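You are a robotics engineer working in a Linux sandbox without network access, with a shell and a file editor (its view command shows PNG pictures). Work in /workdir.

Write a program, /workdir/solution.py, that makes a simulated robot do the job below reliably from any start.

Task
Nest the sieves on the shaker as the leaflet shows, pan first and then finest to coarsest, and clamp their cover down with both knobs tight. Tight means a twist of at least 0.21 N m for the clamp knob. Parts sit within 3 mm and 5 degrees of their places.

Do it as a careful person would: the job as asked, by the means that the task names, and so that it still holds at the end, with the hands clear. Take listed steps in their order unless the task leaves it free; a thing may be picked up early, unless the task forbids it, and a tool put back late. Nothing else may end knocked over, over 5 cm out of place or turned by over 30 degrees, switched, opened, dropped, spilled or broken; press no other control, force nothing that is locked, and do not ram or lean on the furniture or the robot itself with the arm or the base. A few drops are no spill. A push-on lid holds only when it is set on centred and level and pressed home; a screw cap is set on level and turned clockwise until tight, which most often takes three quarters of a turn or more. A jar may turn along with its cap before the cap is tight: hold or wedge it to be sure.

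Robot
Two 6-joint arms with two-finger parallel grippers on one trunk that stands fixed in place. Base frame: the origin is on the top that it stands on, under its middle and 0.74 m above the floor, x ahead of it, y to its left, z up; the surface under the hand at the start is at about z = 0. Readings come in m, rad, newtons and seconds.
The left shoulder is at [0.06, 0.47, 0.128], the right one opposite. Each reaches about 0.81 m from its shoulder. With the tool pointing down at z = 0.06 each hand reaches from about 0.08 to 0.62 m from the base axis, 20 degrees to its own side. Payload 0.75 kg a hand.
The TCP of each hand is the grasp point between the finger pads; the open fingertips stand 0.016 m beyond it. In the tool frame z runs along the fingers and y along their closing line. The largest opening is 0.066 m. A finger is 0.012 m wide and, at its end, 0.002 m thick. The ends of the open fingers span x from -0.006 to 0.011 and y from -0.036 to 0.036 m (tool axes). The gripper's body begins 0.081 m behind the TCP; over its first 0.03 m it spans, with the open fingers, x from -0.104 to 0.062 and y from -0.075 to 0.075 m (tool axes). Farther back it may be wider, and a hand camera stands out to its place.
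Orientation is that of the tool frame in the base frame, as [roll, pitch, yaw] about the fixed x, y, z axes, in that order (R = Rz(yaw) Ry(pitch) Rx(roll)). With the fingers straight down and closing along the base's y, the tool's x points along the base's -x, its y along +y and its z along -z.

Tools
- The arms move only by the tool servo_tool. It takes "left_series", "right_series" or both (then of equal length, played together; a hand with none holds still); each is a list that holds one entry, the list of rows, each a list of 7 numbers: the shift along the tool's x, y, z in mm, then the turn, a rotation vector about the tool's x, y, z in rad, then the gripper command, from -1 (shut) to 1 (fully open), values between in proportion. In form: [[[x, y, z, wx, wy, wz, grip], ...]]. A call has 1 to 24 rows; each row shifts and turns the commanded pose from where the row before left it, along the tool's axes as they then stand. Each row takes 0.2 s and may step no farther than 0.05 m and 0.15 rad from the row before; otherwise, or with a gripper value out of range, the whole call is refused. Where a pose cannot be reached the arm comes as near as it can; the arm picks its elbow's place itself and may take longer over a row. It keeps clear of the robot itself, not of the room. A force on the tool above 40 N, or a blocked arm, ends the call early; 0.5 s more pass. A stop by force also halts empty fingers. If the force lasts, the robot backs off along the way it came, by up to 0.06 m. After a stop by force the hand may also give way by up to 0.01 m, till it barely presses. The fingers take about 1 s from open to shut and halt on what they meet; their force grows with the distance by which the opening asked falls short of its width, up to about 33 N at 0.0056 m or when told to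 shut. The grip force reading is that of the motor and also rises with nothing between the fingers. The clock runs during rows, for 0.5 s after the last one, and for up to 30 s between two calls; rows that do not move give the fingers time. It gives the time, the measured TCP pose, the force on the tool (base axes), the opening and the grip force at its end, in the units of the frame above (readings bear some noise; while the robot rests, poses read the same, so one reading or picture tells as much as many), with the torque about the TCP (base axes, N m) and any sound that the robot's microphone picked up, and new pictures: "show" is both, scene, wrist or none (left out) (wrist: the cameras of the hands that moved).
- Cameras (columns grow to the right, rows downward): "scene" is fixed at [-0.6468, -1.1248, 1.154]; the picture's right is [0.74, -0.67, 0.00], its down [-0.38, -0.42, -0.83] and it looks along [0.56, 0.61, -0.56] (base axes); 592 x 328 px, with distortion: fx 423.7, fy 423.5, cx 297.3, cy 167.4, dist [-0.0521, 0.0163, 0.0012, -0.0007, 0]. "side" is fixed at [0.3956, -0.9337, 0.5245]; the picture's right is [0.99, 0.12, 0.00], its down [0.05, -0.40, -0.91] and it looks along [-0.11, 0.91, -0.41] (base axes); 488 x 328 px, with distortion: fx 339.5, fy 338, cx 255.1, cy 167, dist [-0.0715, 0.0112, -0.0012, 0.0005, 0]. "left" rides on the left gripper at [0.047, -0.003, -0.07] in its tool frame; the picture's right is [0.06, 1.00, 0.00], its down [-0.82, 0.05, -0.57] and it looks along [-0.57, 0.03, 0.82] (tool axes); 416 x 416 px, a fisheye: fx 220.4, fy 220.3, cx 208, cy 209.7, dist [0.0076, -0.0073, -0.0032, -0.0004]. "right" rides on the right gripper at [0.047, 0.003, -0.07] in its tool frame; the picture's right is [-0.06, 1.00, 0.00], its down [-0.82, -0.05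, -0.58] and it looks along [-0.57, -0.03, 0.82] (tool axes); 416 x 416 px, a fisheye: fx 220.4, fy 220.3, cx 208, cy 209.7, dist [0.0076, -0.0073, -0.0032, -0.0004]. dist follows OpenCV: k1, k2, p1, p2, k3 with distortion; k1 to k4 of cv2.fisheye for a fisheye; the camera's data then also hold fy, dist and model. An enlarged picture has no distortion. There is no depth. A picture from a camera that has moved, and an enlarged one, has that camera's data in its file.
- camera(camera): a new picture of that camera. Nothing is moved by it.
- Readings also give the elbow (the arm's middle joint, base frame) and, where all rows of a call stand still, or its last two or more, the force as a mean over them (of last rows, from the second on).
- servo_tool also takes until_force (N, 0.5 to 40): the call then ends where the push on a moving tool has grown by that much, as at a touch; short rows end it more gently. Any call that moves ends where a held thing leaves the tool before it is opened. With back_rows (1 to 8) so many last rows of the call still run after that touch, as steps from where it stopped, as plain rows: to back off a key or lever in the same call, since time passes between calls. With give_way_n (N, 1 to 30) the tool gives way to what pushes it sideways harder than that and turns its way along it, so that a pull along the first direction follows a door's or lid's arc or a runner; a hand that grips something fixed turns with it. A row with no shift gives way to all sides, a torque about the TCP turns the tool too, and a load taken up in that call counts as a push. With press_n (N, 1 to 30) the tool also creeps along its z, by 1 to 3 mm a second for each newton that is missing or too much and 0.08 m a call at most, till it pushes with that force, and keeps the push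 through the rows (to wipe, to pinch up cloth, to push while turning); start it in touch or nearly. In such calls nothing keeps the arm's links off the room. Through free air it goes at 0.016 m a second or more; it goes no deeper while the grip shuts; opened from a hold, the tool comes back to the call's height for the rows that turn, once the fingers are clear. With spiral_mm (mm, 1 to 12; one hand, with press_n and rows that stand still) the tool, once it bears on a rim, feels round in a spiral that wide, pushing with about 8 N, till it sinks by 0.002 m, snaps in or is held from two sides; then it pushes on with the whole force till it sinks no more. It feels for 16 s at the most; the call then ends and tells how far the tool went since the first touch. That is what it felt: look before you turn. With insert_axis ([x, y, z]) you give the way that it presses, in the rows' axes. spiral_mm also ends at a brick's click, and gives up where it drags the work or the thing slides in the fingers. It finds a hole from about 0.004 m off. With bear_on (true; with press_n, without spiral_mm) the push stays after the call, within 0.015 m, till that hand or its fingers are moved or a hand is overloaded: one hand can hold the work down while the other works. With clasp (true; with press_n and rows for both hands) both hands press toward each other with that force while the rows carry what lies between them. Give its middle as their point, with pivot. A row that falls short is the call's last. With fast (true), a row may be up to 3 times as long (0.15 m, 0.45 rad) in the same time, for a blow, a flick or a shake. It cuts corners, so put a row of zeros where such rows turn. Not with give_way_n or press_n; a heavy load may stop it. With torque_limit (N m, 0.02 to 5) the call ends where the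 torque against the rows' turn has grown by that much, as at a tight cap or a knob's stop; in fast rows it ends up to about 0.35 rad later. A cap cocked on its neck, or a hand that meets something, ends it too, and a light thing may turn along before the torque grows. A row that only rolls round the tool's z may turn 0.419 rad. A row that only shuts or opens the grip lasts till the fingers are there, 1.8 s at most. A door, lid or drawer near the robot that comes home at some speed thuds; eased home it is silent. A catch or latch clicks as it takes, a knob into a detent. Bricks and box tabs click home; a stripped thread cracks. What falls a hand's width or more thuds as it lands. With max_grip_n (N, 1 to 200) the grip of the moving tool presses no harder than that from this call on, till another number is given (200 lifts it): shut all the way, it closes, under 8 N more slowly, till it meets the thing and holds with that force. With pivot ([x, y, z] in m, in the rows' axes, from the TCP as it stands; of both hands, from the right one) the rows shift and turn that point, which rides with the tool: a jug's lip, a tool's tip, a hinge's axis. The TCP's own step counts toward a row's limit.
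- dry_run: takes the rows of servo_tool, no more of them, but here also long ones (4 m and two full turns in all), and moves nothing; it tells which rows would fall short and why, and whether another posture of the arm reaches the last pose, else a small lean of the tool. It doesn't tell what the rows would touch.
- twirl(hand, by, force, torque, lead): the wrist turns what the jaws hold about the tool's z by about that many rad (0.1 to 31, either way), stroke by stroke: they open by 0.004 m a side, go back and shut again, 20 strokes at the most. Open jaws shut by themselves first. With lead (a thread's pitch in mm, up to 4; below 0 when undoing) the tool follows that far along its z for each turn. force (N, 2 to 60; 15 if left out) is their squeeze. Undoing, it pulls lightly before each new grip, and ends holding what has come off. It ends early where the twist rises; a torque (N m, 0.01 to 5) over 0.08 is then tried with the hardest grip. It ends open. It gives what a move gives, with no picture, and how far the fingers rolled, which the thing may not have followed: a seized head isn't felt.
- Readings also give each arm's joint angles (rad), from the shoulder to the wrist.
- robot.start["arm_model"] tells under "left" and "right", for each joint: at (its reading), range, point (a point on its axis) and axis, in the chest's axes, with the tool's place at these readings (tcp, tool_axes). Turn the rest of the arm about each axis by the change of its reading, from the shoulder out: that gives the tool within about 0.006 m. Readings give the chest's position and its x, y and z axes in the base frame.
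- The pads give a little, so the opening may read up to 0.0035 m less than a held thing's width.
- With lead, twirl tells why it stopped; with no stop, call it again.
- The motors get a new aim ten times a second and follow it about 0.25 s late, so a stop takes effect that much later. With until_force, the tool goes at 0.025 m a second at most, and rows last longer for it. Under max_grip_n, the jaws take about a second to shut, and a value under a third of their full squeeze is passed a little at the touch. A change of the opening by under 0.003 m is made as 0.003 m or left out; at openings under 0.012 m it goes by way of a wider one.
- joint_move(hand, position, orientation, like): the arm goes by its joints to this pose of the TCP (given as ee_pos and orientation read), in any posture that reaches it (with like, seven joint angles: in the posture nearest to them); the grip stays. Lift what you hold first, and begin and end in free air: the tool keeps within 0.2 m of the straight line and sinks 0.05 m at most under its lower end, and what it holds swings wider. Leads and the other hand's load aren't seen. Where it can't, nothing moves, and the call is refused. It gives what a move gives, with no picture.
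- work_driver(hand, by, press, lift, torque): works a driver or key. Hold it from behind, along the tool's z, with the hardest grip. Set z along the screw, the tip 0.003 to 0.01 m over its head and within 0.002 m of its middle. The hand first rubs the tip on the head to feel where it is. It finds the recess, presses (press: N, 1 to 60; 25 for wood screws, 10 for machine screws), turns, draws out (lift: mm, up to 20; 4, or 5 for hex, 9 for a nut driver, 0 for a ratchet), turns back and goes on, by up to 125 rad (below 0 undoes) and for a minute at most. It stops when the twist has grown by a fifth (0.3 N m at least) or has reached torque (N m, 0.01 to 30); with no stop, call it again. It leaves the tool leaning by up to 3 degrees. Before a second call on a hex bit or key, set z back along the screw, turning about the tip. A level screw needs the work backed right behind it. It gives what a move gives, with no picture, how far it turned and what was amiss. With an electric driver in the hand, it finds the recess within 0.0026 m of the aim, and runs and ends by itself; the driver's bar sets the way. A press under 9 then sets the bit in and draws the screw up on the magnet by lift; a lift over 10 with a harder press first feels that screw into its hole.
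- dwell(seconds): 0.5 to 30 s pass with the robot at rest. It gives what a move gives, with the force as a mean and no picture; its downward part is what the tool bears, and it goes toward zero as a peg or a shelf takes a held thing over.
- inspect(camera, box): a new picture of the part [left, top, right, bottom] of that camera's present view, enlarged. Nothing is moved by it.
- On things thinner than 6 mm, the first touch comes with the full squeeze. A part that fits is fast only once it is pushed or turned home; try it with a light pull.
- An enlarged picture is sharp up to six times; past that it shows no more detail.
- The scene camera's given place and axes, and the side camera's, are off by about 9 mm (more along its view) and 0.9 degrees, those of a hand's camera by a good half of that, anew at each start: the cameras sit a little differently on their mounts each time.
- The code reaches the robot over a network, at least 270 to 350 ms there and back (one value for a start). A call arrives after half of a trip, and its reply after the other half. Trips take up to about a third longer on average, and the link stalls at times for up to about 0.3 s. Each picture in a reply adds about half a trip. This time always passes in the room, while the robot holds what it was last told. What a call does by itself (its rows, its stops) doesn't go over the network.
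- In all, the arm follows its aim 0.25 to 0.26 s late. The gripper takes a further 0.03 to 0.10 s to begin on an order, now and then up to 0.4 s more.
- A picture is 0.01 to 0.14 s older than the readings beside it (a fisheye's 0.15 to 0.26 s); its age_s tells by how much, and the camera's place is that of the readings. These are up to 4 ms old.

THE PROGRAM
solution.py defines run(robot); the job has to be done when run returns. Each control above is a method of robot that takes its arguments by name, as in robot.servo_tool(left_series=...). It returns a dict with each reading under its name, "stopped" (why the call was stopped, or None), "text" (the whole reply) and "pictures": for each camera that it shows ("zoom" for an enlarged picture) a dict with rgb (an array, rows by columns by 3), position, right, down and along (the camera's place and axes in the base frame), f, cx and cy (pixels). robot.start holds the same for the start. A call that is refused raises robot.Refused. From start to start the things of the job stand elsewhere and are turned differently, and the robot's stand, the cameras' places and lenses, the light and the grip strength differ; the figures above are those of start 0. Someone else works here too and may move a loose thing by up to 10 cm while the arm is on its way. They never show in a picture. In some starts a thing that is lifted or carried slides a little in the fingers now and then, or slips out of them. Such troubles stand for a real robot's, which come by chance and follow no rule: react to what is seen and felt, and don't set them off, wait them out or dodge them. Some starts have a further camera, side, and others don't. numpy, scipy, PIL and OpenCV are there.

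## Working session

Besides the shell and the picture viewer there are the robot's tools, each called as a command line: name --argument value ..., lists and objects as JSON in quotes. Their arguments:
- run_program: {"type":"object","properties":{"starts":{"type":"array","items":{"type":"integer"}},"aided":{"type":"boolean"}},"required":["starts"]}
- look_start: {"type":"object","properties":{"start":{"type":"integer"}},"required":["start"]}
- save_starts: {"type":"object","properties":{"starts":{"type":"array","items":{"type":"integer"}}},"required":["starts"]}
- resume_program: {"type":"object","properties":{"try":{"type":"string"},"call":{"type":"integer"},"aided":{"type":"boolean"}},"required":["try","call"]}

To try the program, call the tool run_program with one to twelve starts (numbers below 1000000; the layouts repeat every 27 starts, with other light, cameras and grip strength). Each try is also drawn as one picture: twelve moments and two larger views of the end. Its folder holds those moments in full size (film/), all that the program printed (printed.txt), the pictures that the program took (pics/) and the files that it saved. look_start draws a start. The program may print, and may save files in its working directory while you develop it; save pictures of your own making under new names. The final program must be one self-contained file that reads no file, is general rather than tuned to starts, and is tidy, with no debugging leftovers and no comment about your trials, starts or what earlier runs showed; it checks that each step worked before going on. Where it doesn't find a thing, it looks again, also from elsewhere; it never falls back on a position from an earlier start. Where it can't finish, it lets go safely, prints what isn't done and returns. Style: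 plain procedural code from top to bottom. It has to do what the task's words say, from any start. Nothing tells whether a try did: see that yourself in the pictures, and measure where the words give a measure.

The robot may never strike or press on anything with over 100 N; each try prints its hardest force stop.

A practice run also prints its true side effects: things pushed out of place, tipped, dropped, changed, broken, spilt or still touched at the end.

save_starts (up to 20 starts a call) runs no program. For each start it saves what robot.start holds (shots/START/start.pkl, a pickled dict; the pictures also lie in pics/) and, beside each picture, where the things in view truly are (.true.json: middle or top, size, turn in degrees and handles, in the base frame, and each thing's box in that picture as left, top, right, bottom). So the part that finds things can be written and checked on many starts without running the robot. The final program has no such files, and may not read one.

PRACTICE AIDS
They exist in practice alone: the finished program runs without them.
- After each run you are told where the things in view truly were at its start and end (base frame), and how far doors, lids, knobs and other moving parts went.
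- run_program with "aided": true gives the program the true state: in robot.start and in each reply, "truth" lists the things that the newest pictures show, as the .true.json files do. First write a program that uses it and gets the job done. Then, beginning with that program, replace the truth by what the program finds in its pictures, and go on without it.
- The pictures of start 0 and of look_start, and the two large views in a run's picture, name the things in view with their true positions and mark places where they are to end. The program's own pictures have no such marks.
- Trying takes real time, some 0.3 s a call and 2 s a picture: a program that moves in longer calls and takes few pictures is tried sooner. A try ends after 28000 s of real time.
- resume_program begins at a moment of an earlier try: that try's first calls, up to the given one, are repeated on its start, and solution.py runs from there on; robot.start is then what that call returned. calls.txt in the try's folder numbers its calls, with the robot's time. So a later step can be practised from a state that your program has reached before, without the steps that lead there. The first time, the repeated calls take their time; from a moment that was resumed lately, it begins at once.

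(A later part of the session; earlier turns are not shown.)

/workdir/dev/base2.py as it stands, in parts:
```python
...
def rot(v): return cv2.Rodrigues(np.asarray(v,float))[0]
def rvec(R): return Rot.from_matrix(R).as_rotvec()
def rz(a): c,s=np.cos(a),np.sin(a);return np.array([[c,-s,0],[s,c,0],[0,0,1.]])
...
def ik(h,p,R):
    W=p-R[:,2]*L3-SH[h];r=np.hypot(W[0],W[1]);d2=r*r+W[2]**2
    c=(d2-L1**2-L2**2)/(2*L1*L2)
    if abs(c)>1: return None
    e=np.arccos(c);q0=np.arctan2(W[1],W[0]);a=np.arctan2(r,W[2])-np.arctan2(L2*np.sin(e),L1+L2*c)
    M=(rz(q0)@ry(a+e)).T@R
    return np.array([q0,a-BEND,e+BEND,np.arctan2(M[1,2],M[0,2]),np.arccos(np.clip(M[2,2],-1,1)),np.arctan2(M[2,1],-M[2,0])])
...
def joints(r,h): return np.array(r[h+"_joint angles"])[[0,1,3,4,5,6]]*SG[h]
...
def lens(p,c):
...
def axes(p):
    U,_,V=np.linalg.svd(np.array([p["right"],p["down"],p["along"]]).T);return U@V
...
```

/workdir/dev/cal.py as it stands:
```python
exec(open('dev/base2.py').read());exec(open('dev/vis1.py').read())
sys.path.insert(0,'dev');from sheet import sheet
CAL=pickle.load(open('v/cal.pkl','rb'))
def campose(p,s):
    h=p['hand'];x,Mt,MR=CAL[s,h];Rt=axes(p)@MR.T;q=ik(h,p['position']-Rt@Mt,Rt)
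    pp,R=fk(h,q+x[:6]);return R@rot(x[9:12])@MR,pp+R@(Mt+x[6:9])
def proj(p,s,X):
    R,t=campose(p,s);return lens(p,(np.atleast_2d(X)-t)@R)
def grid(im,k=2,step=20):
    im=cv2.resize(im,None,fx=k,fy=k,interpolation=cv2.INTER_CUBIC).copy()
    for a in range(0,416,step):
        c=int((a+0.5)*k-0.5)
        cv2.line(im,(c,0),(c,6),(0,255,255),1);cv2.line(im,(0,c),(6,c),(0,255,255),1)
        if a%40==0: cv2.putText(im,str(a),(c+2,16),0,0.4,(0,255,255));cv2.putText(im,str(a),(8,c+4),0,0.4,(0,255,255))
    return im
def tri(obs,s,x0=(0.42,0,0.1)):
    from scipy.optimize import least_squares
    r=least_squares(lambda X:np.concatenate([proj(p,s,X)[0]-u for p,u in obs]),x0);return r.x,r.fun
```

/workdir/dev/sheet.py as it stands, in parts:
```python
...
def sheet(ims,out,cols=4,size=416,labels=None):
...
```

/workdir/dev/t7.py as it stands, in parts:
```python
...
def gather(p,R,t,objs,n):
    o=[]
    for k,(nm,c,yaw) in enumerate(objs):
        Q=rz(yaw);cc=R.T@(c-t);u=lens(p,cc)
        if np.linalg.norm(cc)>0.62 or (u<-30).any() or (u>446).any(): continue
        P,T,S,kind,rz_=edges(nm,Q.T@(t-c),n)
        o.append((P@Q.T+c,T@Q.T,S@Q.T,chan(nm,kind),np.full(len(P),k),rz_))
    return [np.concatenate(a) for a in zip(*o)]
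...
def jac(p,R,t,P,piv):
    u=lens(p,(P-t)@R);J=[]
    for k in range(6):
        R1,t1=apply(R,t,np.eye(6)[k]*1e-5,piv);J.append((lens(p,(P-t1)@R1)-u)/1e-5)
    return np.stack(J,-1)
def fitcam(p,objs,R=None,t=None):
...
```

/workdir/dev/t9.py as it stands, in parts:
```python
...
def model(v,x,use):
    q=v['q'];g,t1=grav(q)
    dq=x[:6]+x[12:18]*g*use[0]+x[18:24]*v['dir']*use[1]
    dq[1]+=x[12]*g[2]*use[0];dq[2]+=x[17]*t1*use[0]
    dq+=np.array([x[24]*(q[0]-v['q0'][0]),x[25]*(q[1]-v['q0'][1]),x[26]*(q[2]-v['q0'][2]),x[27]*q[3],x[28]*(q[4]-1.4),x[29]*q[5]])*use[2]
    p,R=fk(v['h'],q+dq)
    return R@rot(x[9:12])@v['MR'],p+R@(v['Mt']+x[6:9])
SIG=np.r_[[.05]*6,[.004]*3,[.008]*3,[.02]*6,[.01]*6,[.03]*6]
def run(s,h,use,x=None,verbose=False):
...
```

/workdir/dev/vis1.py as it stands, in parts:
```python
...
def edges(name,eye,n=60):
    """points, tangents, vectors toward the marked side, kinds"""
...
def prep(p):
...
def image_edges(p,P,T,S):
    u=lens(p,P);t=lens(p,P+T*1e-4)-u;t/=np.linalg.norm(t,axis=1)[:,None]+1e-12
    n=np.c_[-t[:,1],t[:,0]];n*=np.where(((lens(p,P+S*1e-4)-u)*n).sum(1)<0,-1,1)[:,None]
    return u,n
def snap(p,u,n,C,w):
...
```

View /workdir/v/a.png

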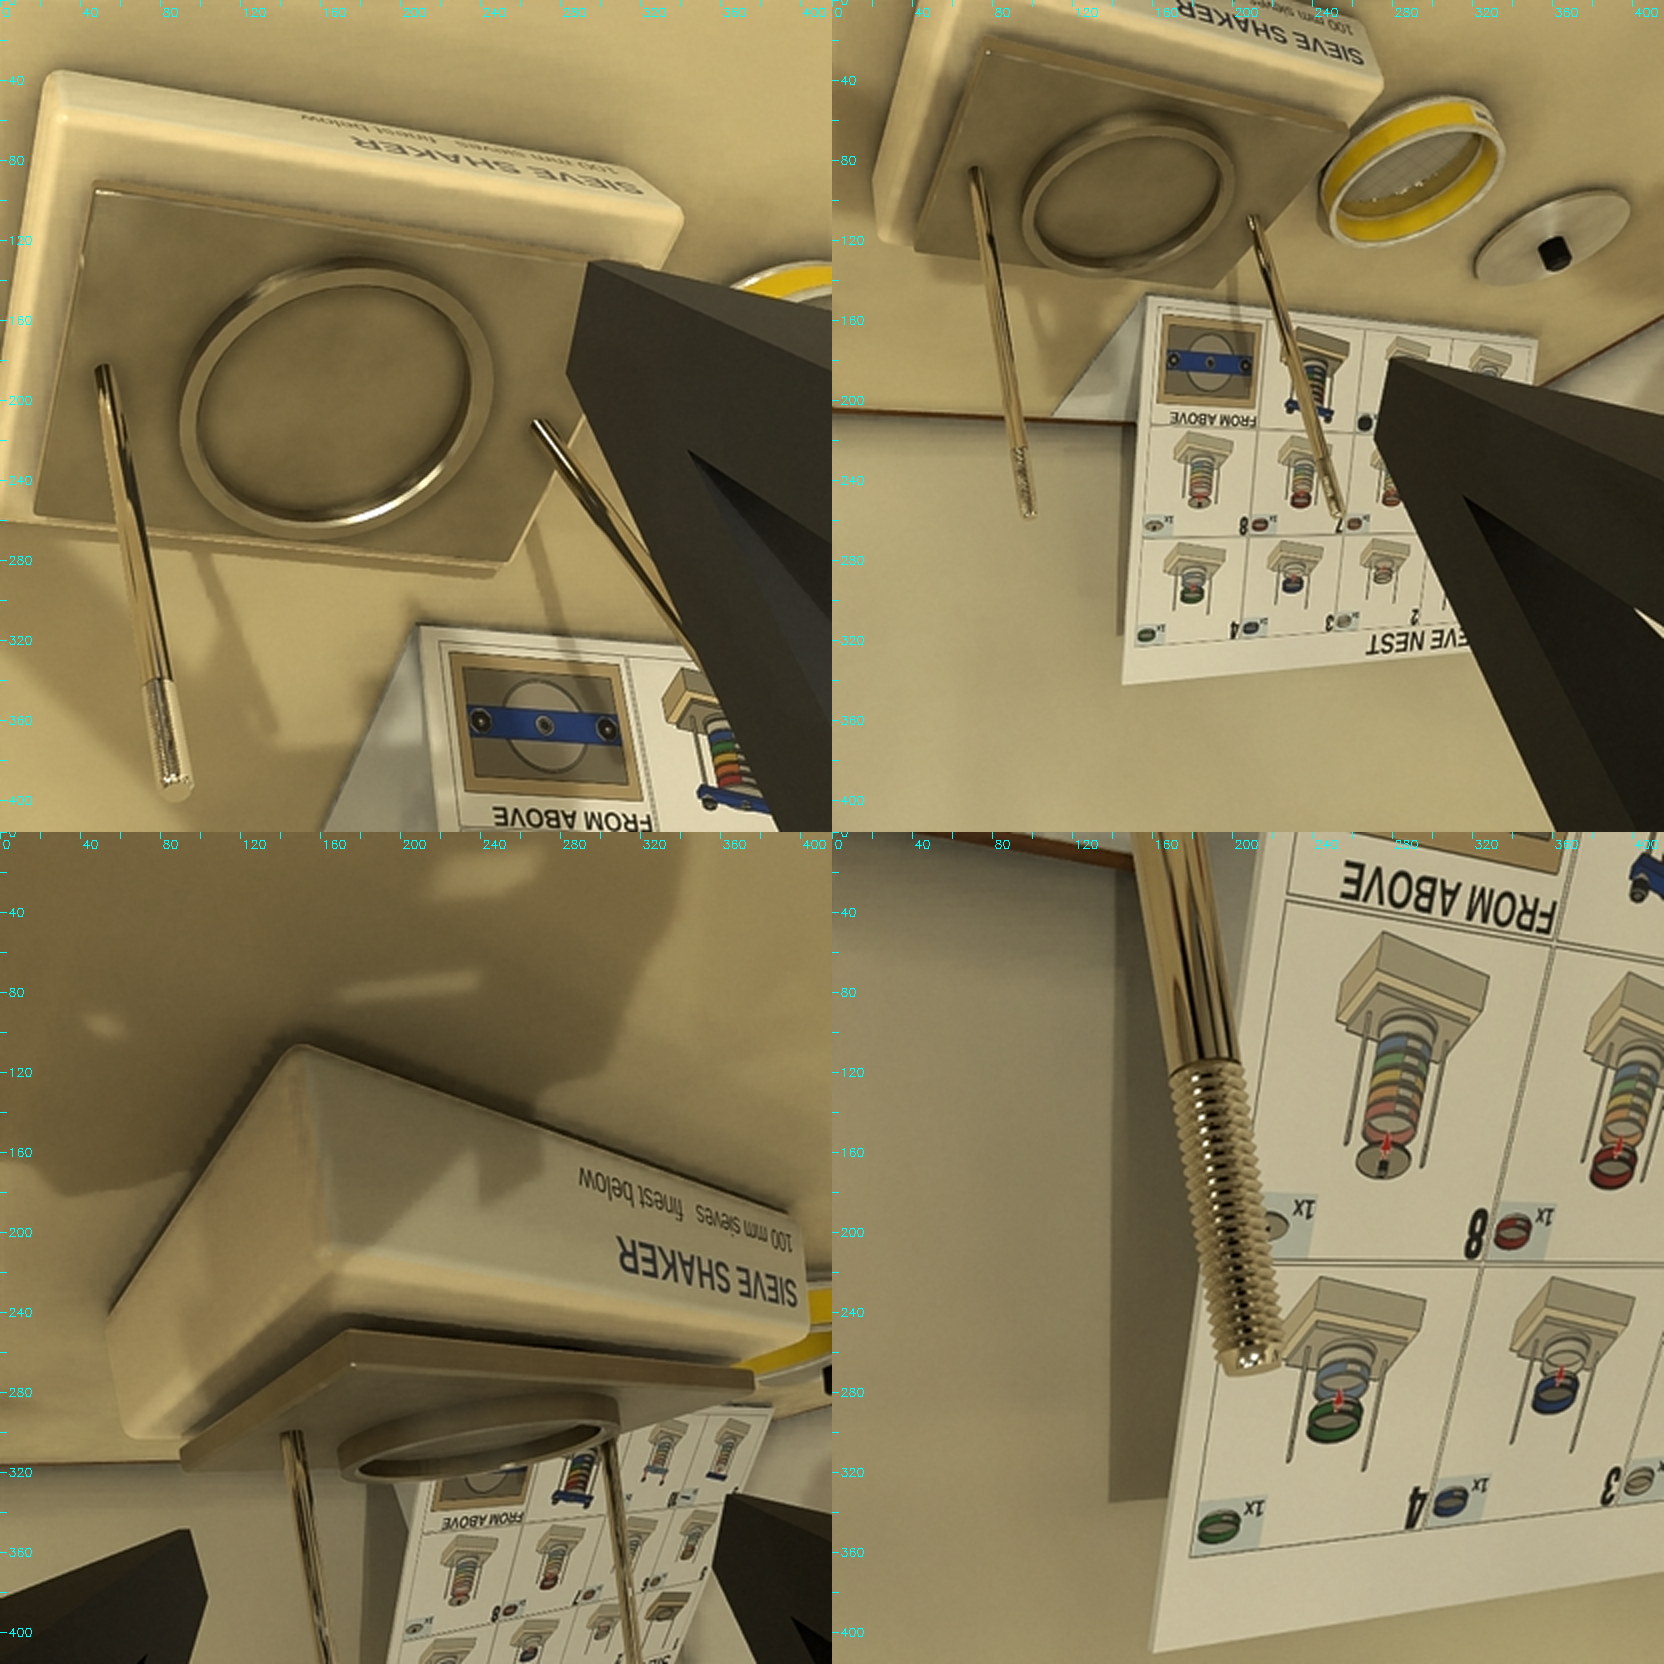

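```bash
cd /workdir; python3 - <<'E'
exec(open('dev/cal.py').read())
a=pickle.load(open('runs/006_start0/rec.pkl','rb'));b=pickle.load(open('runs/008_start0/rec.pkl','rb'))
for p in a: p['hand']='right'
A,B,C,D=a[1],a[5],b[7],b[10]
for p in (A,B,C,D): print(p['hand'],campose(p,0)[1],p['f'])
o=lambda *l:[(p,np.array(u)-0.25) for p,u in l]
for n,ob in dict(nr=o((A,(50,95)),(B,(78,26)),(C,(176.5,266.5))),fr=o((A,(17.5,256)),(B,(45,126)),(C,(91.5,320))),fl=o((A,(255,282)),(B,(191.5,144))),nl=o((B,(257.5,66.5)),(C,(377.5,280.5))),
  rb=o((A,(51.5,185)),(B,(71.5,85)),(C,(145.5,299.5))),lb=o((A,(270,212.5)),(B,(210.5,109.5))),rt=o((A,(87.5,395)),(B,(98.5,257.5)),(D,(210,268))),th=o((A,(79,341.5)),(B,(93.5,223)),(D,(186.5,115)))).items():
    print(n,*tri(ob,0))
E
```

```text
right [ 0.2575 -0.1002  0.4044] 564.5
right [ 0.1537 -0.169   0.3556] 412.7
right [ 0.2251 -0.1605  0.1204] 365.1
right [ 0.2913 -0.1615  0.2708] 844.6
nr [ 0.3794 -0.0551  0.0653] [-5.5405 -1.6199  2.0328  6.4631  3.1732 -2.7851]
fr [ 0.5053 -0.0542  0.0649] [-4.3412 -1.5208 -0.8337  5.7057  4.7578 -3.1471]
fl [0.525  0.161  0.0374] [-2.4096  0.7905  3.9389 -0.3799]
nl [0.3718 0.1184 0.0708] [-2.9721  2.4866  2.8452 -1.1664]
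rb [ 0.4413 -0.0413  0.0657] [-4.6328 -1.7111  1.9781  5.9901  2.9222 -2.7745]
lb [0.4483 0.1343 0.0504] [-3.122   0.9709  4.9876 -0.2474]
rt [ 0.4501 -0.032   0.2379] [ 0.2518 -3.5352  7.2931  4.7419 -2.3366  0.2956]
th [ 0.4493 -0.0322  0.2048] [ 0.6169 -3.7665  6.7898  3.3733 -2.2619  0.5062]
```

```bash
cd /workdir; cat >> dev/cal.py <<'E'
names=['pan','blue','green','yellow','orange','red','cover','bar','knob','knob']
def overlay(p,s,objs,k=2):
    R,t=campose(p,s);im=cv2.resize(p['rgb'],None,fx=k,fy=k,interpolation=cv2.INTER_CUBIC).copy()
    for nm,c,yaw in objs:
        Q=rz(yaw);P=edges(nm,Q.T@(t-c),60)[0]@Q.T+c;cc=(P-t)@R
        for u in lens(p,cc[cc[:,2]>0.02]): cv2.circle(im,tuple(np.int32(np.clip(((u+0.5)*k-0.5)*16,-1e6,1e6))),14,(0,255,255),-1,cv2.LINE_AA,4)
    return im
def truth(s):
    return [(n,np.array([*t['centre'][:2],0.]),np.radians(t['yaw'])) for n,t in zip(names,pickle.load(open(f'runs/007_start{s}/rec.pkl','rb'))[0]['truth'])]
E
python3 - <<'E'
exec(open('dev/cal.py').read())
a=pickle.load(open('runs/006_start0/rec.pkl','rb'));b=pickle.load(open('runs/008_start0/rec.pkl','rb'))
for p in a: p['hand']='right'
o=truth(0)
sheet([overlay(p,0,o) for p in (a[0],a[5],b[6],b[12])],'v/a.png',2,832)
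for p in (a[0],a[4],b[6],b[9]): print(joints(p['read'],'right'),p.get('age_s'))
E
```

```text
[ 0.995  0.569  0.365 -0.009  2.211  0.712] 0.203
[ 1.332 -0.218  1.609 -0.485  1.351  0.911] 0.193
[ 1.183 -0.023  2.344 -2.044  0.483  2.325] 0.201
[ 0.97  -0.183  1.974 -0.752  0.36   0.841] 0.211
```

View /workdir/v/a.png

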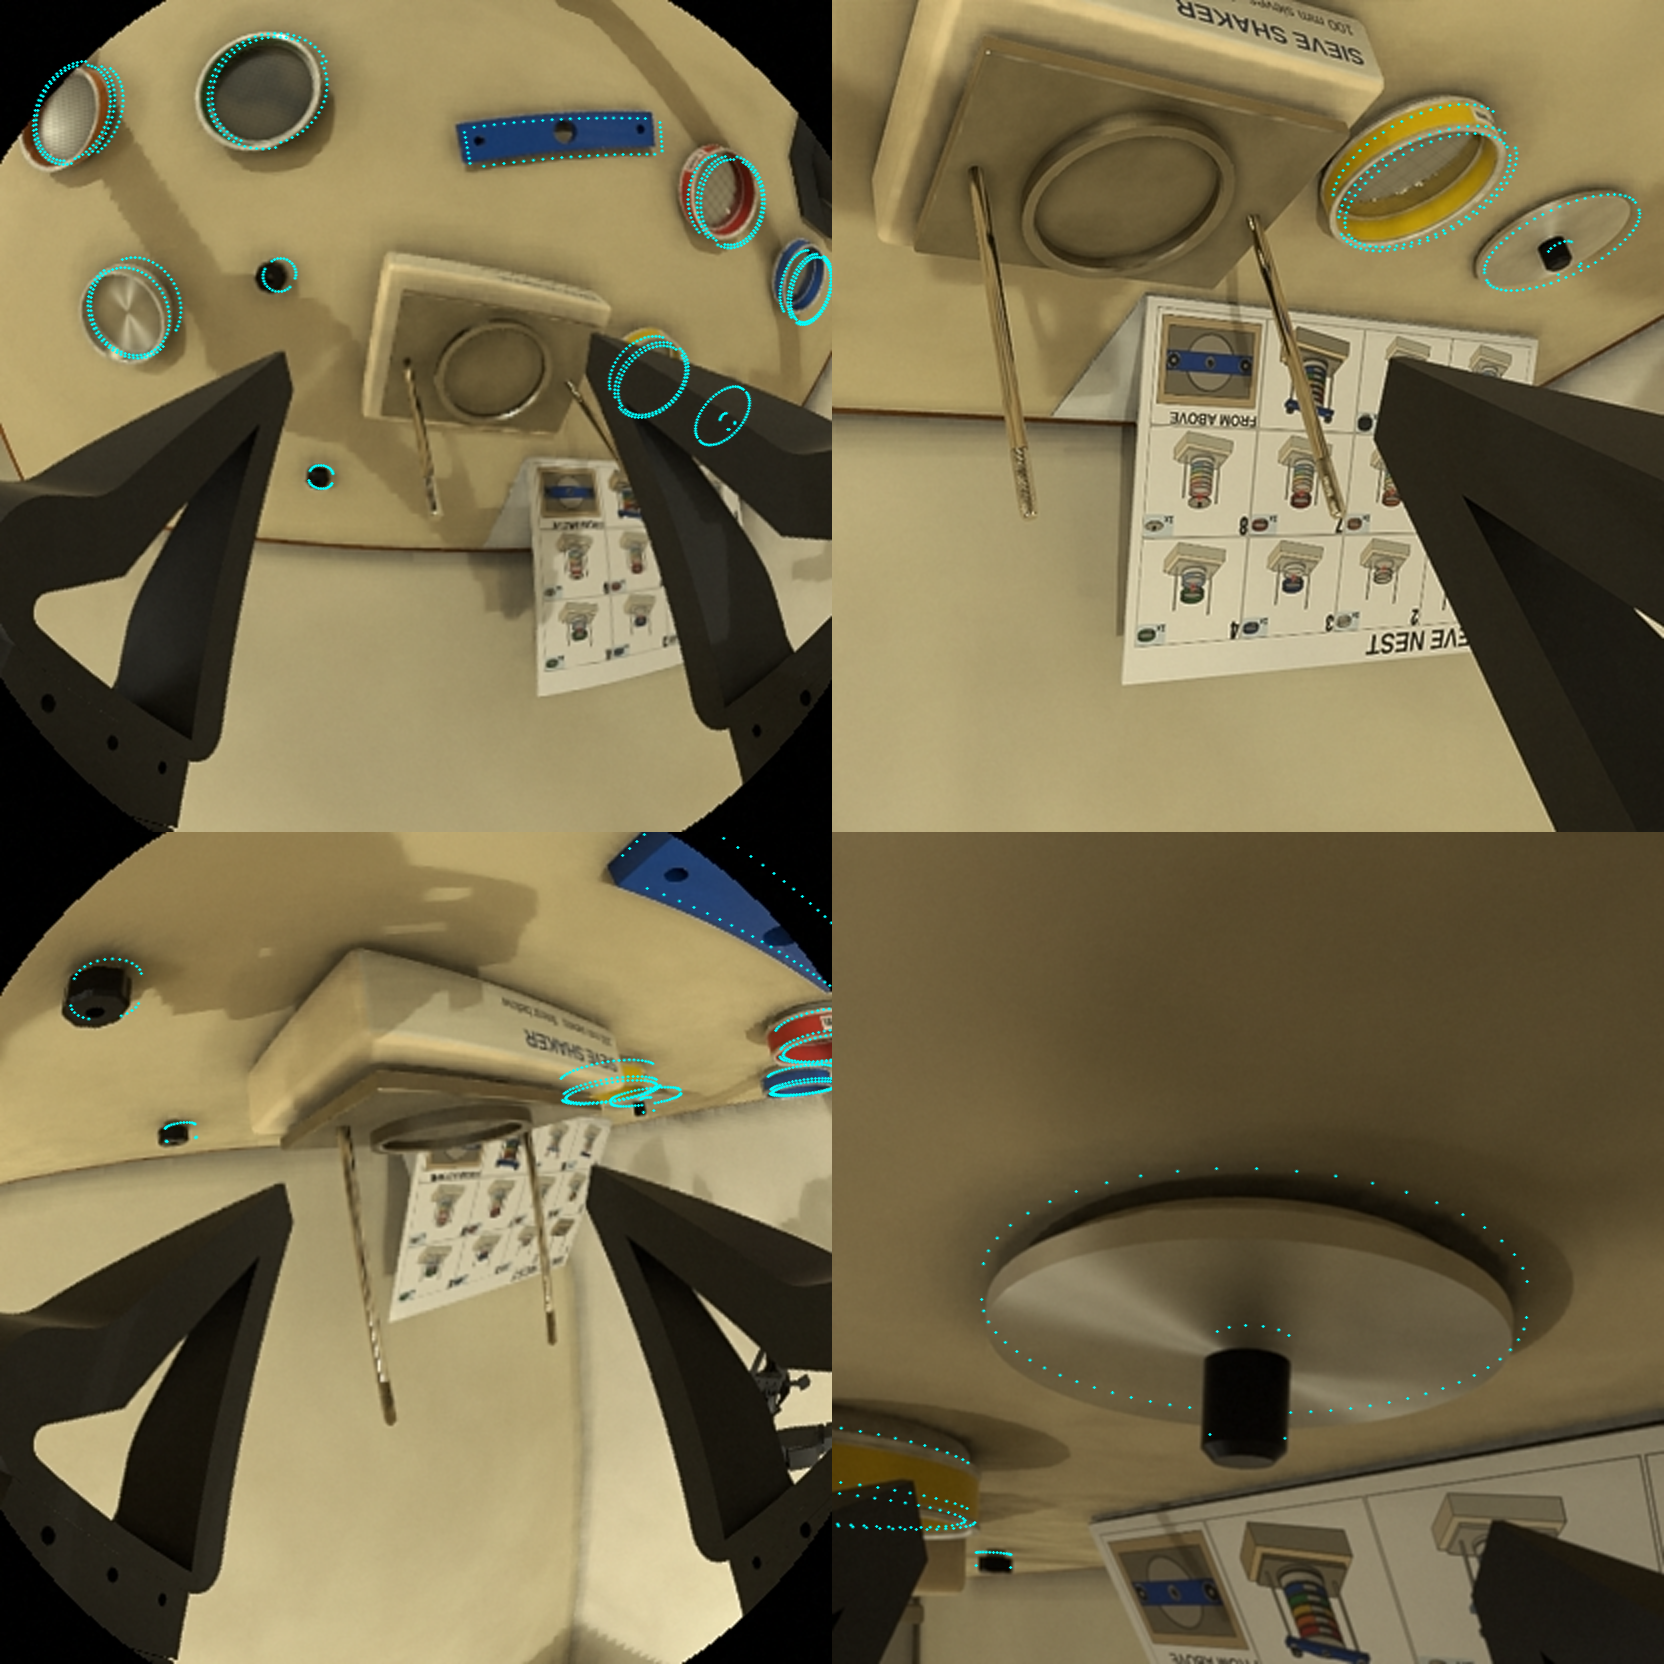

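```bash
cd /workdir; cat > dev/t11.py <<'E'
exec(open('dev/cal.py').read());__name__='x';exec(open('dev/t7.py').read())
a=pickle.load(open('runs/006_start0/rec.pkl','rb'));b=pickle.load(open('runs/008_start0/rec.pkl','rb'));c=pickle.load(open('runs/007_start0/rec.pkl','rb'))
o=truth(0)
print([(i,p['tag'],p.get('model')) for i,p in enumerate(a)])
for nm,rec in (('006',a),('008',b),('007',c[:23])):
  for i,p in enumerate(rec):
    if p.get('model')!='fisheye': continue
    if 'hand' not in p: p['hand']='right' if np.linalg.norm(p['position']-p['read']['right_ee_pos'])<0.1 else 'left'
    h=p['hand'];x,Mt,MR=CAL[0,h];prep(p)
    try: f=fitcam(p,o)
    except Exception as e: continue
    Rt=axes(p)@MR.T;q=ik(h,p['position']-Rt@Mt,Rt)
    R=f['R']@MR.T@rot(x[9:12]).T;q1=ik(h,f['t']-R@(Mt+x[6:9]),R)
    R0,t0=campose(p,0)
    if q is None or q1 is None: continue
    print(nm,i,h,q.round(2),np.degrees(q1-q).round(2),(f['W'].sum()/max(1,(f['wt']>0).sum())).round(2),(f['t']-t0).round(4)*1000,np.degrees(rvec(f['R']@R0.T)).round(2))
E
python3 dev/t11.py
```

```text
[(0, 'shaker top', 'fisheye'), (1, 'shaker top', None), (2, 'shaker top2', 'fisheye'), (3, 'shaker top2', None), (4, 'shaker front', 'fisheye'), (5, 'shaker front', None), (6, 'knob', 'fisheye'), (7, 'knob', None), (8, 'pan', 'fisheye'), (9, 'pan', None), (10, 'pan top', 'fisheye'), (11, 'pan top', None), (12, 'green top', 'fisheye'), (13, 'green top', None), (14, '', 'radial'), (15, 'hand', None), (16, '', 'radial'), (17, 'hand', None)]
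006 0 right [ 0.99  0.58  0.35 -0.01  2.22  0.71] [ -0.72  -7.91  13.54   4.08 -11.19   2.74] 0.5 [-2.7 -2.3 -5.6] [ 1.62 -0.46 -0.8 ]
006 2 right [ 1.09  0.18  1.39 -0.01  1.61  0.81] [-0.74 -3.57  7.63  3.75 -6.72  2.08] 0.41 [ -5.6 -12.2 -20.2] [-1.15  0.51 -0.11]
006 4 right [ 1.33 -0.22  1.61 -0.48  1.35  0.91] [ 0.   -3.19  3.13  3.15 -4.89  3.21] 0.36 [-3.6 -4.2 -2.2] [ 1.14 -0.67  0.38]
006 6 right [ 0.01 -0.43  2.63  0.89  0.78 -1.5 ] [-5.03  1.85 -1.2   4.08  1.21 -2.91] 0.42 [  9.6 -11.5  -0.7] [0.64 0.92 2.35]
006 8 right [-0.31 -0.47  2.59  0.75  0.68 -1.27] [-4.2  -0.58  0.55  4.75 -0.81 -1.41] 0.47 [ -1.6 -10.3  -1.1] [0.23 0.6  0.37]
006 10 right [ 0.14  0.27  1.74 -0.03  1.31 -0.09] [-1.99  0.4   0.02  3.73 -3.46 -4.15] 0.53 [  7.5 -13.1  -8.5] [0.59 0.74 5.06]
006 12 right [ 0.63 -0.38  2.36  0.05  1.33  0.37] [-0.69 -2.3   2.13  4.12 -4.25  2.02] 0.47 [-3.  -1.7 -3. ] [ 0.5  -0.27 -0.02]
008 0 right [-0.37  0.32  2.31  1.39  1.26 -2.6 ] [-2.55  0.09  0.59  2.22 -1.97  0.24] 0.45 [-2.4 -9.1 -7. ] [ 0.08 -0.54  0.91]
008 4 right [ 0.37  0.64  1.64  2.    0.53 -2.28] [-2.66 -1.57  7.74  4.5   6.51 -2.85] 0.21 [-26.4 -12.6 -22.9] [2.36 0.46 5.88]
008 6 right [ 1.18 -0.02  2.34 -2.05  0.48  2.33] [ 0.05 -1.36  0.96  3.73 -3.35  2.16] 0.25 [-3.5  2.2 -1. ] [-0.25 -0.08  0.8 ]
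008 9 right [ 0.97 -0.18  1.98 -0.75  0.36  0.84] [ -4.22  -2.86   2.27  19.76  -6.77 -14.6 ] 0.21 [  7.2 -12.3   0.9] [0.96 0.3  1.92]
008 11 left [ 0.56  0.2   2.3  -1.31  1.1   2.41] [ 0.12 -0.53  0.53  1.96 -1.41  0.48] 0.51 [-1.3  4.9 -1.7] [ 0.3   0.03 -0.42]
008 15 left [-0.08 -0.47  2.47  0.    1.13 -0.08] [-0.19 -1.    0.87  1.12 -1.72  0.43] 0.53 [-0.1  2.1  0.2] [0.16 0.12 0.11]
007 0 right [ 0.65 -0.07  1.33 -0.    1.91  0.65] [-4.35 -1.69  0.75  6.23 -2.73 -0.57] 0.45 [  7.8 -13.4   3.5] [ 1.73  1.23 -0.06]
007 1 right [ 0.17 -0.24  2.09  0.13  1.31 -1.64] [-0.72 -0.08  0.25  3.94 -2.66  2.2 ] 0.36 [ 3.6  0.6 -3.3] [-0.09  1.42  0.09]
007 2 right [ 0.48 -0.25  1.94 -0.02  1.53 -0.3 ] [-0.88 -1.71  1.86  3.96 -4.22  2.  ] 0.51 [-0.3 -1.1 -3.9] [ 0.19 -0.08 -0.03]
007 3 right [ 1.32 -0.14  2.   -0.44  1.18  1.41] [ 0.32 -2.34  1.31  3.94 -3.38  2.44] 0.35 [-5.9 -0.6  2.6] [0.56 0.   0.78]
007 4 right [ 0.72 -0.22  1.65  0.35  1.54 -1.06] [ 0.15 -0.35 -0.52  3.59 -2.94  3.45] 0.55 [1.2 6.3 1.8] [-0.36  0.42 -0.12]
007 5 right [ 0.49 -0.1   1.66 -0.06  1.6  -1.21] [-0.5  -2.11  2.39  4.04 -4.49  2.59] 0.53 [-2.6  0.2 -4.4] [ 0.34 -0.15 -0.18]
007 6 right [ 0.47 -0.41  2.05 -0.21  1.07  0.47] [-0.72 -2.66  1.5   3.5  -3.04  2.1 ] 0.65 [-3.7 -3.3  1.8] [-0.25 -0.42  0.04]
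007 7 right [ 1.   -0.11  1.68 -0.45  1.42  1.26] [ 0.29 -2.76  3.01  2.98 -4.46  3.48] 0.5 [-5.7 -1.8 -3.8] [ 0.22 -0.84  0.25]
007 8 right [ 0.41 -0.05  1.84  0.03  1.33 -1.01] [-0.93 -2.01  2.62  4.28 -5.02  1.91] 0.49 [-2.  -1.6 -6. ] [ 0.54 -0.33 -0.19]
007 9 right [ 0.41 -0.66  1.99  0.21  1.7  -1.13] [ 1.58 -0.09 -1.72  3.21 -1.76  5.41] 0.41 [ 0.2  6.  10.1] [-0.67  0.96 -0.5 ]
007 10 right [ 0.44 -0.23  2.02 -0.19  1.05  0.58] [-1.01 -3.4   3.14  3.56 -4.75  2.14] 0.58 [-5.7 -5.3 -2.2] [ 0.19 -1.08 -0.03]
007 11 right [ 0.03 -0.24  2.18  0.4   0.81 -0.79] [-2.12 -2.46  1.66  4.   -2.98  0.91] 0.54 [-3.3 -7.7  0.8] [-0.42 -0.32 -0.25]
007 12 right [ 0.59 -0.33  2.34  0.4   0.68 -0.75] [-1.86 -0.96 -0.14  5.36 -1.5  -0.15] 0.35 [ 4.3 -1.   3. ] [0.19 0.65 0.9 ]
007 13 right [ 0.34 -0.25  1.87 -0.14  1.12  0.35] [-1.91 -2.53  2.03  4.41 -3.83  0.94] 0.66 [-2.1 -7.1 -0.7] [ 0.07 -0.31 -0.08]
007 14 right [ 0.57 -0.43  2.3   0.01  1.26 -0.88] [-0.07 -1.68  1.34  4.05 -3.81  2.74] 0.41 [-1.7  2.  -1.4] [ 0.31 -0.02 -0.  ]
007 15 right [ 1.15 -0.05  1.98 -0.19  1.14  1.17] [-0.07 -2.06  1.79  3.93 -4.13  2.39] 0.4 [-4.1 -0.5 -1.1] [ 0.49 -0.06  0.51]
007 16 right [ 0.84 -0.57  2.24  0.14  1.14 -0.41] [-2.37 -1.31  0.07  6.05 -2.2  -0.14] 0.48 [ 2.7 -0.3  4.5] [0.9  0.93 0.51]
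007 17 right [ 0.32 -0.38  1.93  0.13  1.52 -1.11] [-1.16 -2.14  2.04  4.22 -4.1   1.77] 0.49 [-1.5 -1.9 -3.2] [ 0.42 -0.25 -0.18]
007 18 right [ 0.77 -0.44  1.94 -0.14  1.55  1.04] [-1.31 -3.49  2.73  4.28 -4.24  1.57] 0.5 [-4.3 -6.4 -1.6] [ 0.95 -0.52  0.11]
007 19 right [ 0.6  -0.47  2.17  0.15  0.98 -0.32] [ 0.96 -1.91  0.63  2.02 -3.27  4.9 ] 0.46 [-3.1  3.4  3.2] [-0.25 -0.43 -0.41]
007 20 right [-0.08 -0.31  1.85  0.43  1.56 -1.45] [-0.89 -1.81  0.57  3.14 -2.76  3.27] 0.44 [-2.  -2.4  3.2] [-0.56  0.38 -0.86]
007 21 right [ 0.29 -0.17  1.71 -0.01  1.66 -0.36] [-0.84 -1.85  1.1   3.65 -2.97  2.61] 0.42 [-1.7 -1.5  1.2] [-0.23  0.17 -0.53]
007 22 right [ 0.33 -0.28  2.06  0.24  1.23 -1.05] [-0.11 -1.18 -0.04  3.09 -2.31  3.84] 0.44 [0.4 1.8 3.7] [-0.56  0.63 -0.5 ]
```

```bash
cd /workdir; cat > dev/t12.py <<'E'
src=open('dev/t9.py').read().split("def run(")[0]
exec(src)
CAL=pickle.load(open('v/cal.pkl','rb'))
a=pickle.load(open('runs/006_start0/rec.pkl','rb'));b=pickle.load(open('runs/008_start0/rec.pkl','rb'));c=pickle.load(open('runs/007_start0/rec.pkl','rb'))
objs=[(n,np.array([*t['centre'][:2],0.]),np.radians(t['yaw'])) for n,t in zip(names,c[0]['truth'])]
h='right';x0,Mt,MR=CAL[0,h];V=[]
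for nm,rec in (('007',c[:23]),('006',a[:14]),('008',b[:11])):
    prev=None
    for i,p in enumerate(rec):
        if p.get('model')!='fisheye': continue
        prep(p);Rt=axes(p)@MR.T;q=ik(h,p['position']-Rt@Mt,Rt)
        d=np.sign(q-prev) if prev is not None else q*0;prev=q
        V.append(dict(p=p,q=q,h=h,Mt=Mt,MR=MR,dir=d,q0=np.array([0.6,-0.3,2.0]),nm=(nm,i)))
for use in ((0,0,0),(1,0,0),(1,1,0),(1,1,1)):
    x=np.r_[x0,np.zeros(18)]
    for w in (5,4,3,3,2,2,1.5,1,1):
        Hs=np.diag(1/SIG**2);b=-x/SIG**2;L=[]
        for v in V:
            p=v['p'];R,t=model(v,x,use);P,T,S,C,K,rr=gather(p,R,t,objs,48);u,n=image_edges(p,(P-t)@R,T@R,S@R)
            d,wt=snap(p,u,n,C,w);W=wt/(1+(d/w)**2)**2;J6=np.einsum('ni,nij->nj',n,jac(p,R,t,P,t));A=[]
            for k in range(30):
                R1,t1=model(v,x+np.eye(30)[k]*1e-6,use);A.append(np.r_[t1-t,rvec(R1@R.T)]/1e-6)
            J=J6@np.array(A).T;Hs+=J.T@(J*W[:,None]);b+=J.T@(W*d);L.append((d,W,wt,J6,K,rr,u))
        x=x+np.linalg.solve(Hs,b)
    print(use,np.round([np.median(np.abs(l[0][l[2]>0.5])) for l in L],1))
    print('   off',np.degrees(x[:6]).round(2),'mount',(x[6:9]*1000).round(1),np.degrees(x[9:12]).round(2),'grav',np.degrees(x[12:18]).round(2),'back',np.degrees(x[18:24]).round(2),'gain',x[24:].round(3))
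ims=[]
for v in V[23:]:
    p=v['p'];R,t=model(v,x,use);P=gather(p,R,t,objs,48)[0];im=p['rgb'].copy()
    for u in lens(p,(P-t)@R): cv2.circle(im,tuple(np.int32(u*16)),10,(0,255,255),-1,cv2.LINE_AA,4)
    ims.append(im)
sheet(ims,'v/a.png',4,416,[v['nm'] for v in V[23:]])
E
python3 dev/t12.py
```

```text
(0, 0, 0) [0.7 0.7 0.7 0.9 0.7 0.5 0.9 0.9 1.2 0.9 0.9 1.1 0.9 1.  0.9 0.9 1.  0.5 0.8 0.7 0.8 0.8 0.6 0.9 0.8 0.6 0.7 0.8 1.3 0.9 1.  1.2 0.8 0.6]
   off [-0.52 -2.48  1.79  3.74 -3.91  2.29] mount [ 2.4 -1.8  2.2] [ 0.04 -0.27  0.08] grav [0. 0. 0. 0. 0. 0.] back [0. 0. 0. 0. 0. 0.] gain [0. 0. 0. 0. 0. 0.]
(1, 0, 0) [0.6 0.8 0.6 0.8 0.6 0.6 1.  0.7 0.8 0.9 0.9 1.1 0.9 1.  1.  0.7 0.9 0.4 0.8 0.5 0.7 0.7 0.5 0.9 1.1 0.6 0.7 1.  1.  0.9 0.8 1.3 0.6 0.9]
   off [-0.39 -1.09  0.06  3.67 -4.06  2.45] mount [ 2.5 -1.5 -0.5] [ 0.14 -0.4   0.08] grav [-0.77  0.44  1.8  -0.06 -0.24 -0.48] back [0. 0. 0. 0. 0. 0.] gain [0. 0. 0. 0. 0. 0.]
(1, 1, 0) [0.7 0.7 0.6 0.8 0.6 0.7 0.9 0.5 1.1 0.5 0.9 1.1 0.8 1.  0.9 0.6 0.8 0.5 0.9 0.5 0.7 0.7 1.  1.  0.8 0.6 0.9 0.8 0.8 0.9 0.8 1.  0.7 0.7]
   off [-0.46 -1.19  0.59  3.73 -4.05  2.36] mount [ 2.3 -1.5 -0.7] [ 0.13 -0.53  0.08] grav [-0.66  0.21  1.29  0.24 -0.08 -0.42] back [ 0.11  0.05 -0.03  0.09  0.04  0.12] gain [0. 0. 0. 0. 0. 0.]
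(1, 1, 1) [0.8 0.8 0.7 0.8 0.9 0.6 0.9 0.6 1.2 0.5 0.8 1.1 0.7 0.6 1.  0.9 0.8 0.5 0.9 0.5 0.7 0.9 0.9 0.9 1.  0.6 0.9 0.6 1.1 0.7 1.  1.  0.5 0.7]
   off [-0.59 -1.38  0.24  3.77 -3.47  2.29] mount [ 1.4 -1.1  1.5] [ 0.21 -0.41  0.07] grav [-0.23  4.67  1.31  0.42  0.07 -0.14] back [ 0.05  0.04 -0.06  0.08  0.02 -0.06] gain [ 0.012 -0.06   0.013  0.003  0.004  0.004]
```

View /workdir/v/a.png

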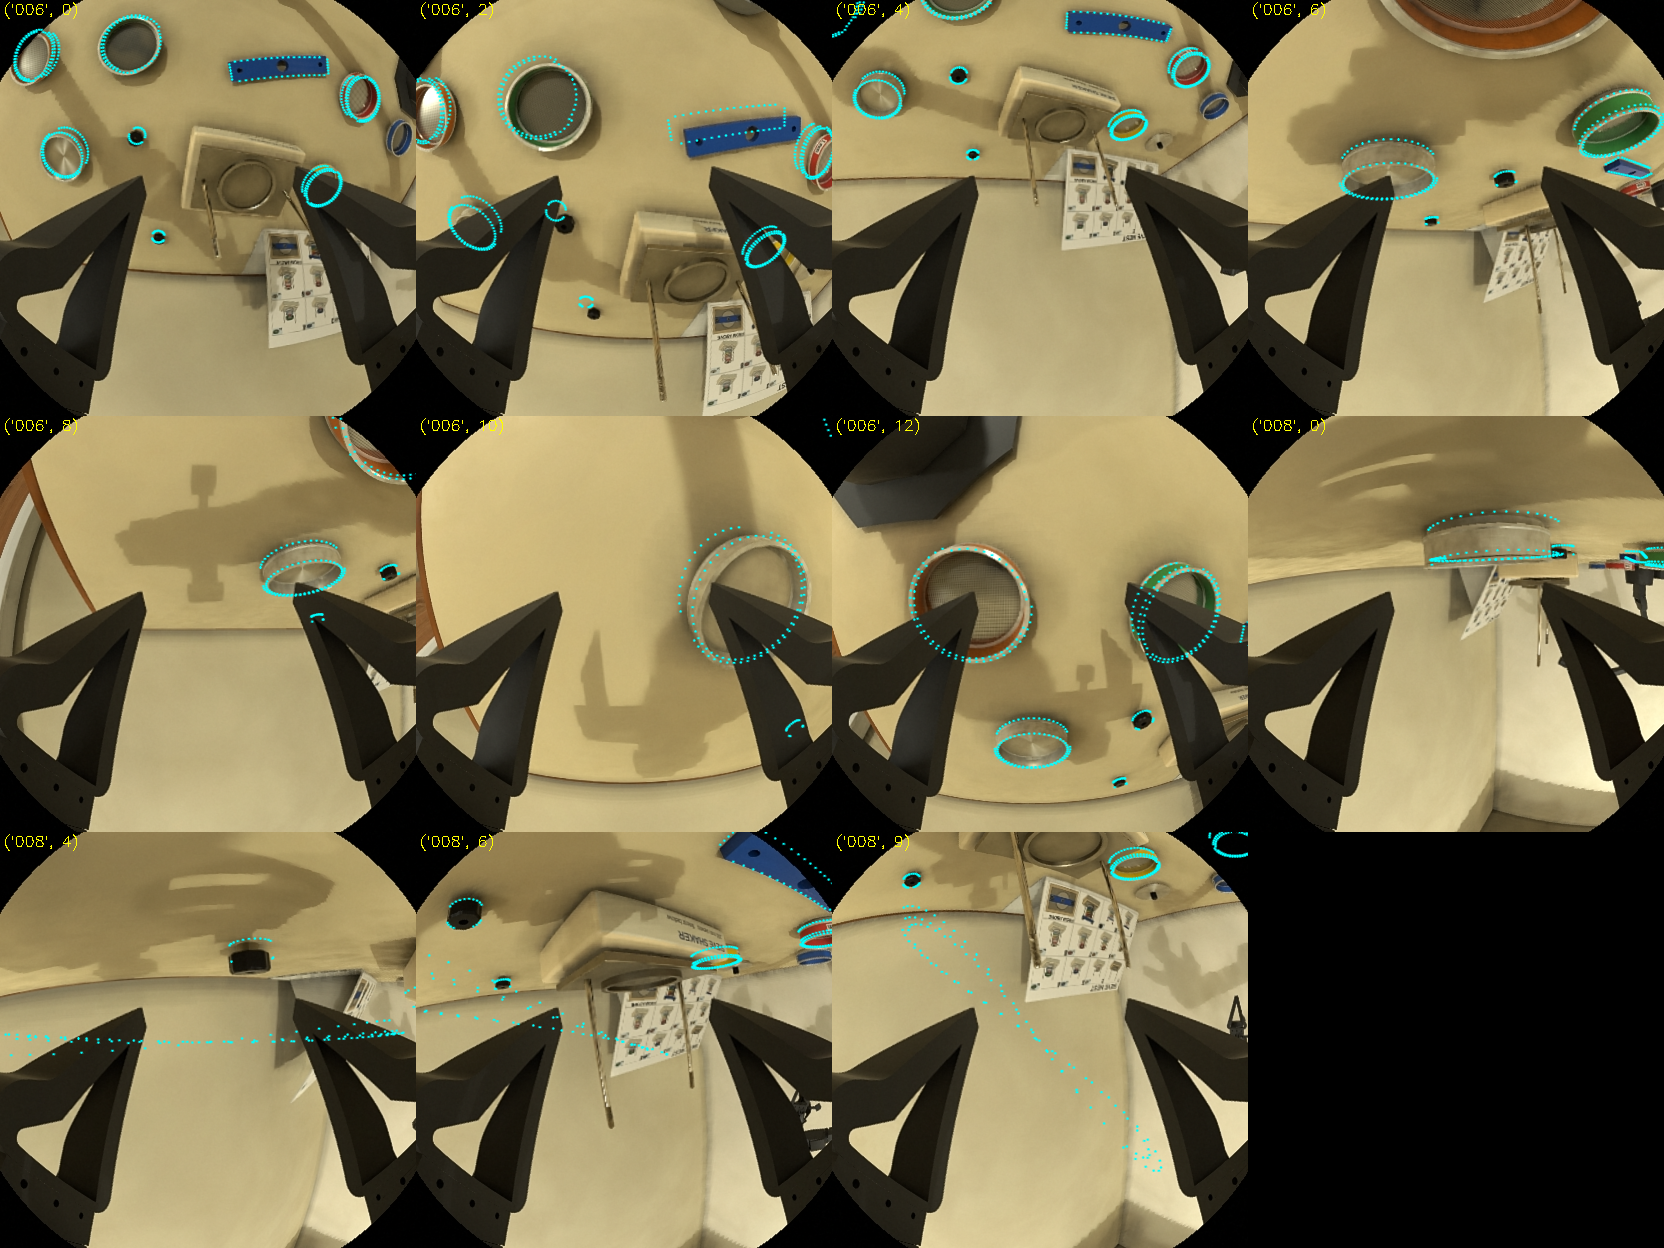

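```bash
cd /workdir; python3 - <<'E'
exec(open('dev/cal.py').read())
a=pickle.load(open('runs/006_start0/rec.pkl','rb'));b=pickle.load(open('runs/008_start0/rec.pkl','rb'))
crop=a[12]['rgb'][110:270,65:225]
sheet([grid(p) for p in (a[13]['rgb'],b[16]['rgb'],a[11]['rgb'])]+[crop],'v/a.png',2,832)
E
```

```text
(no output)
```

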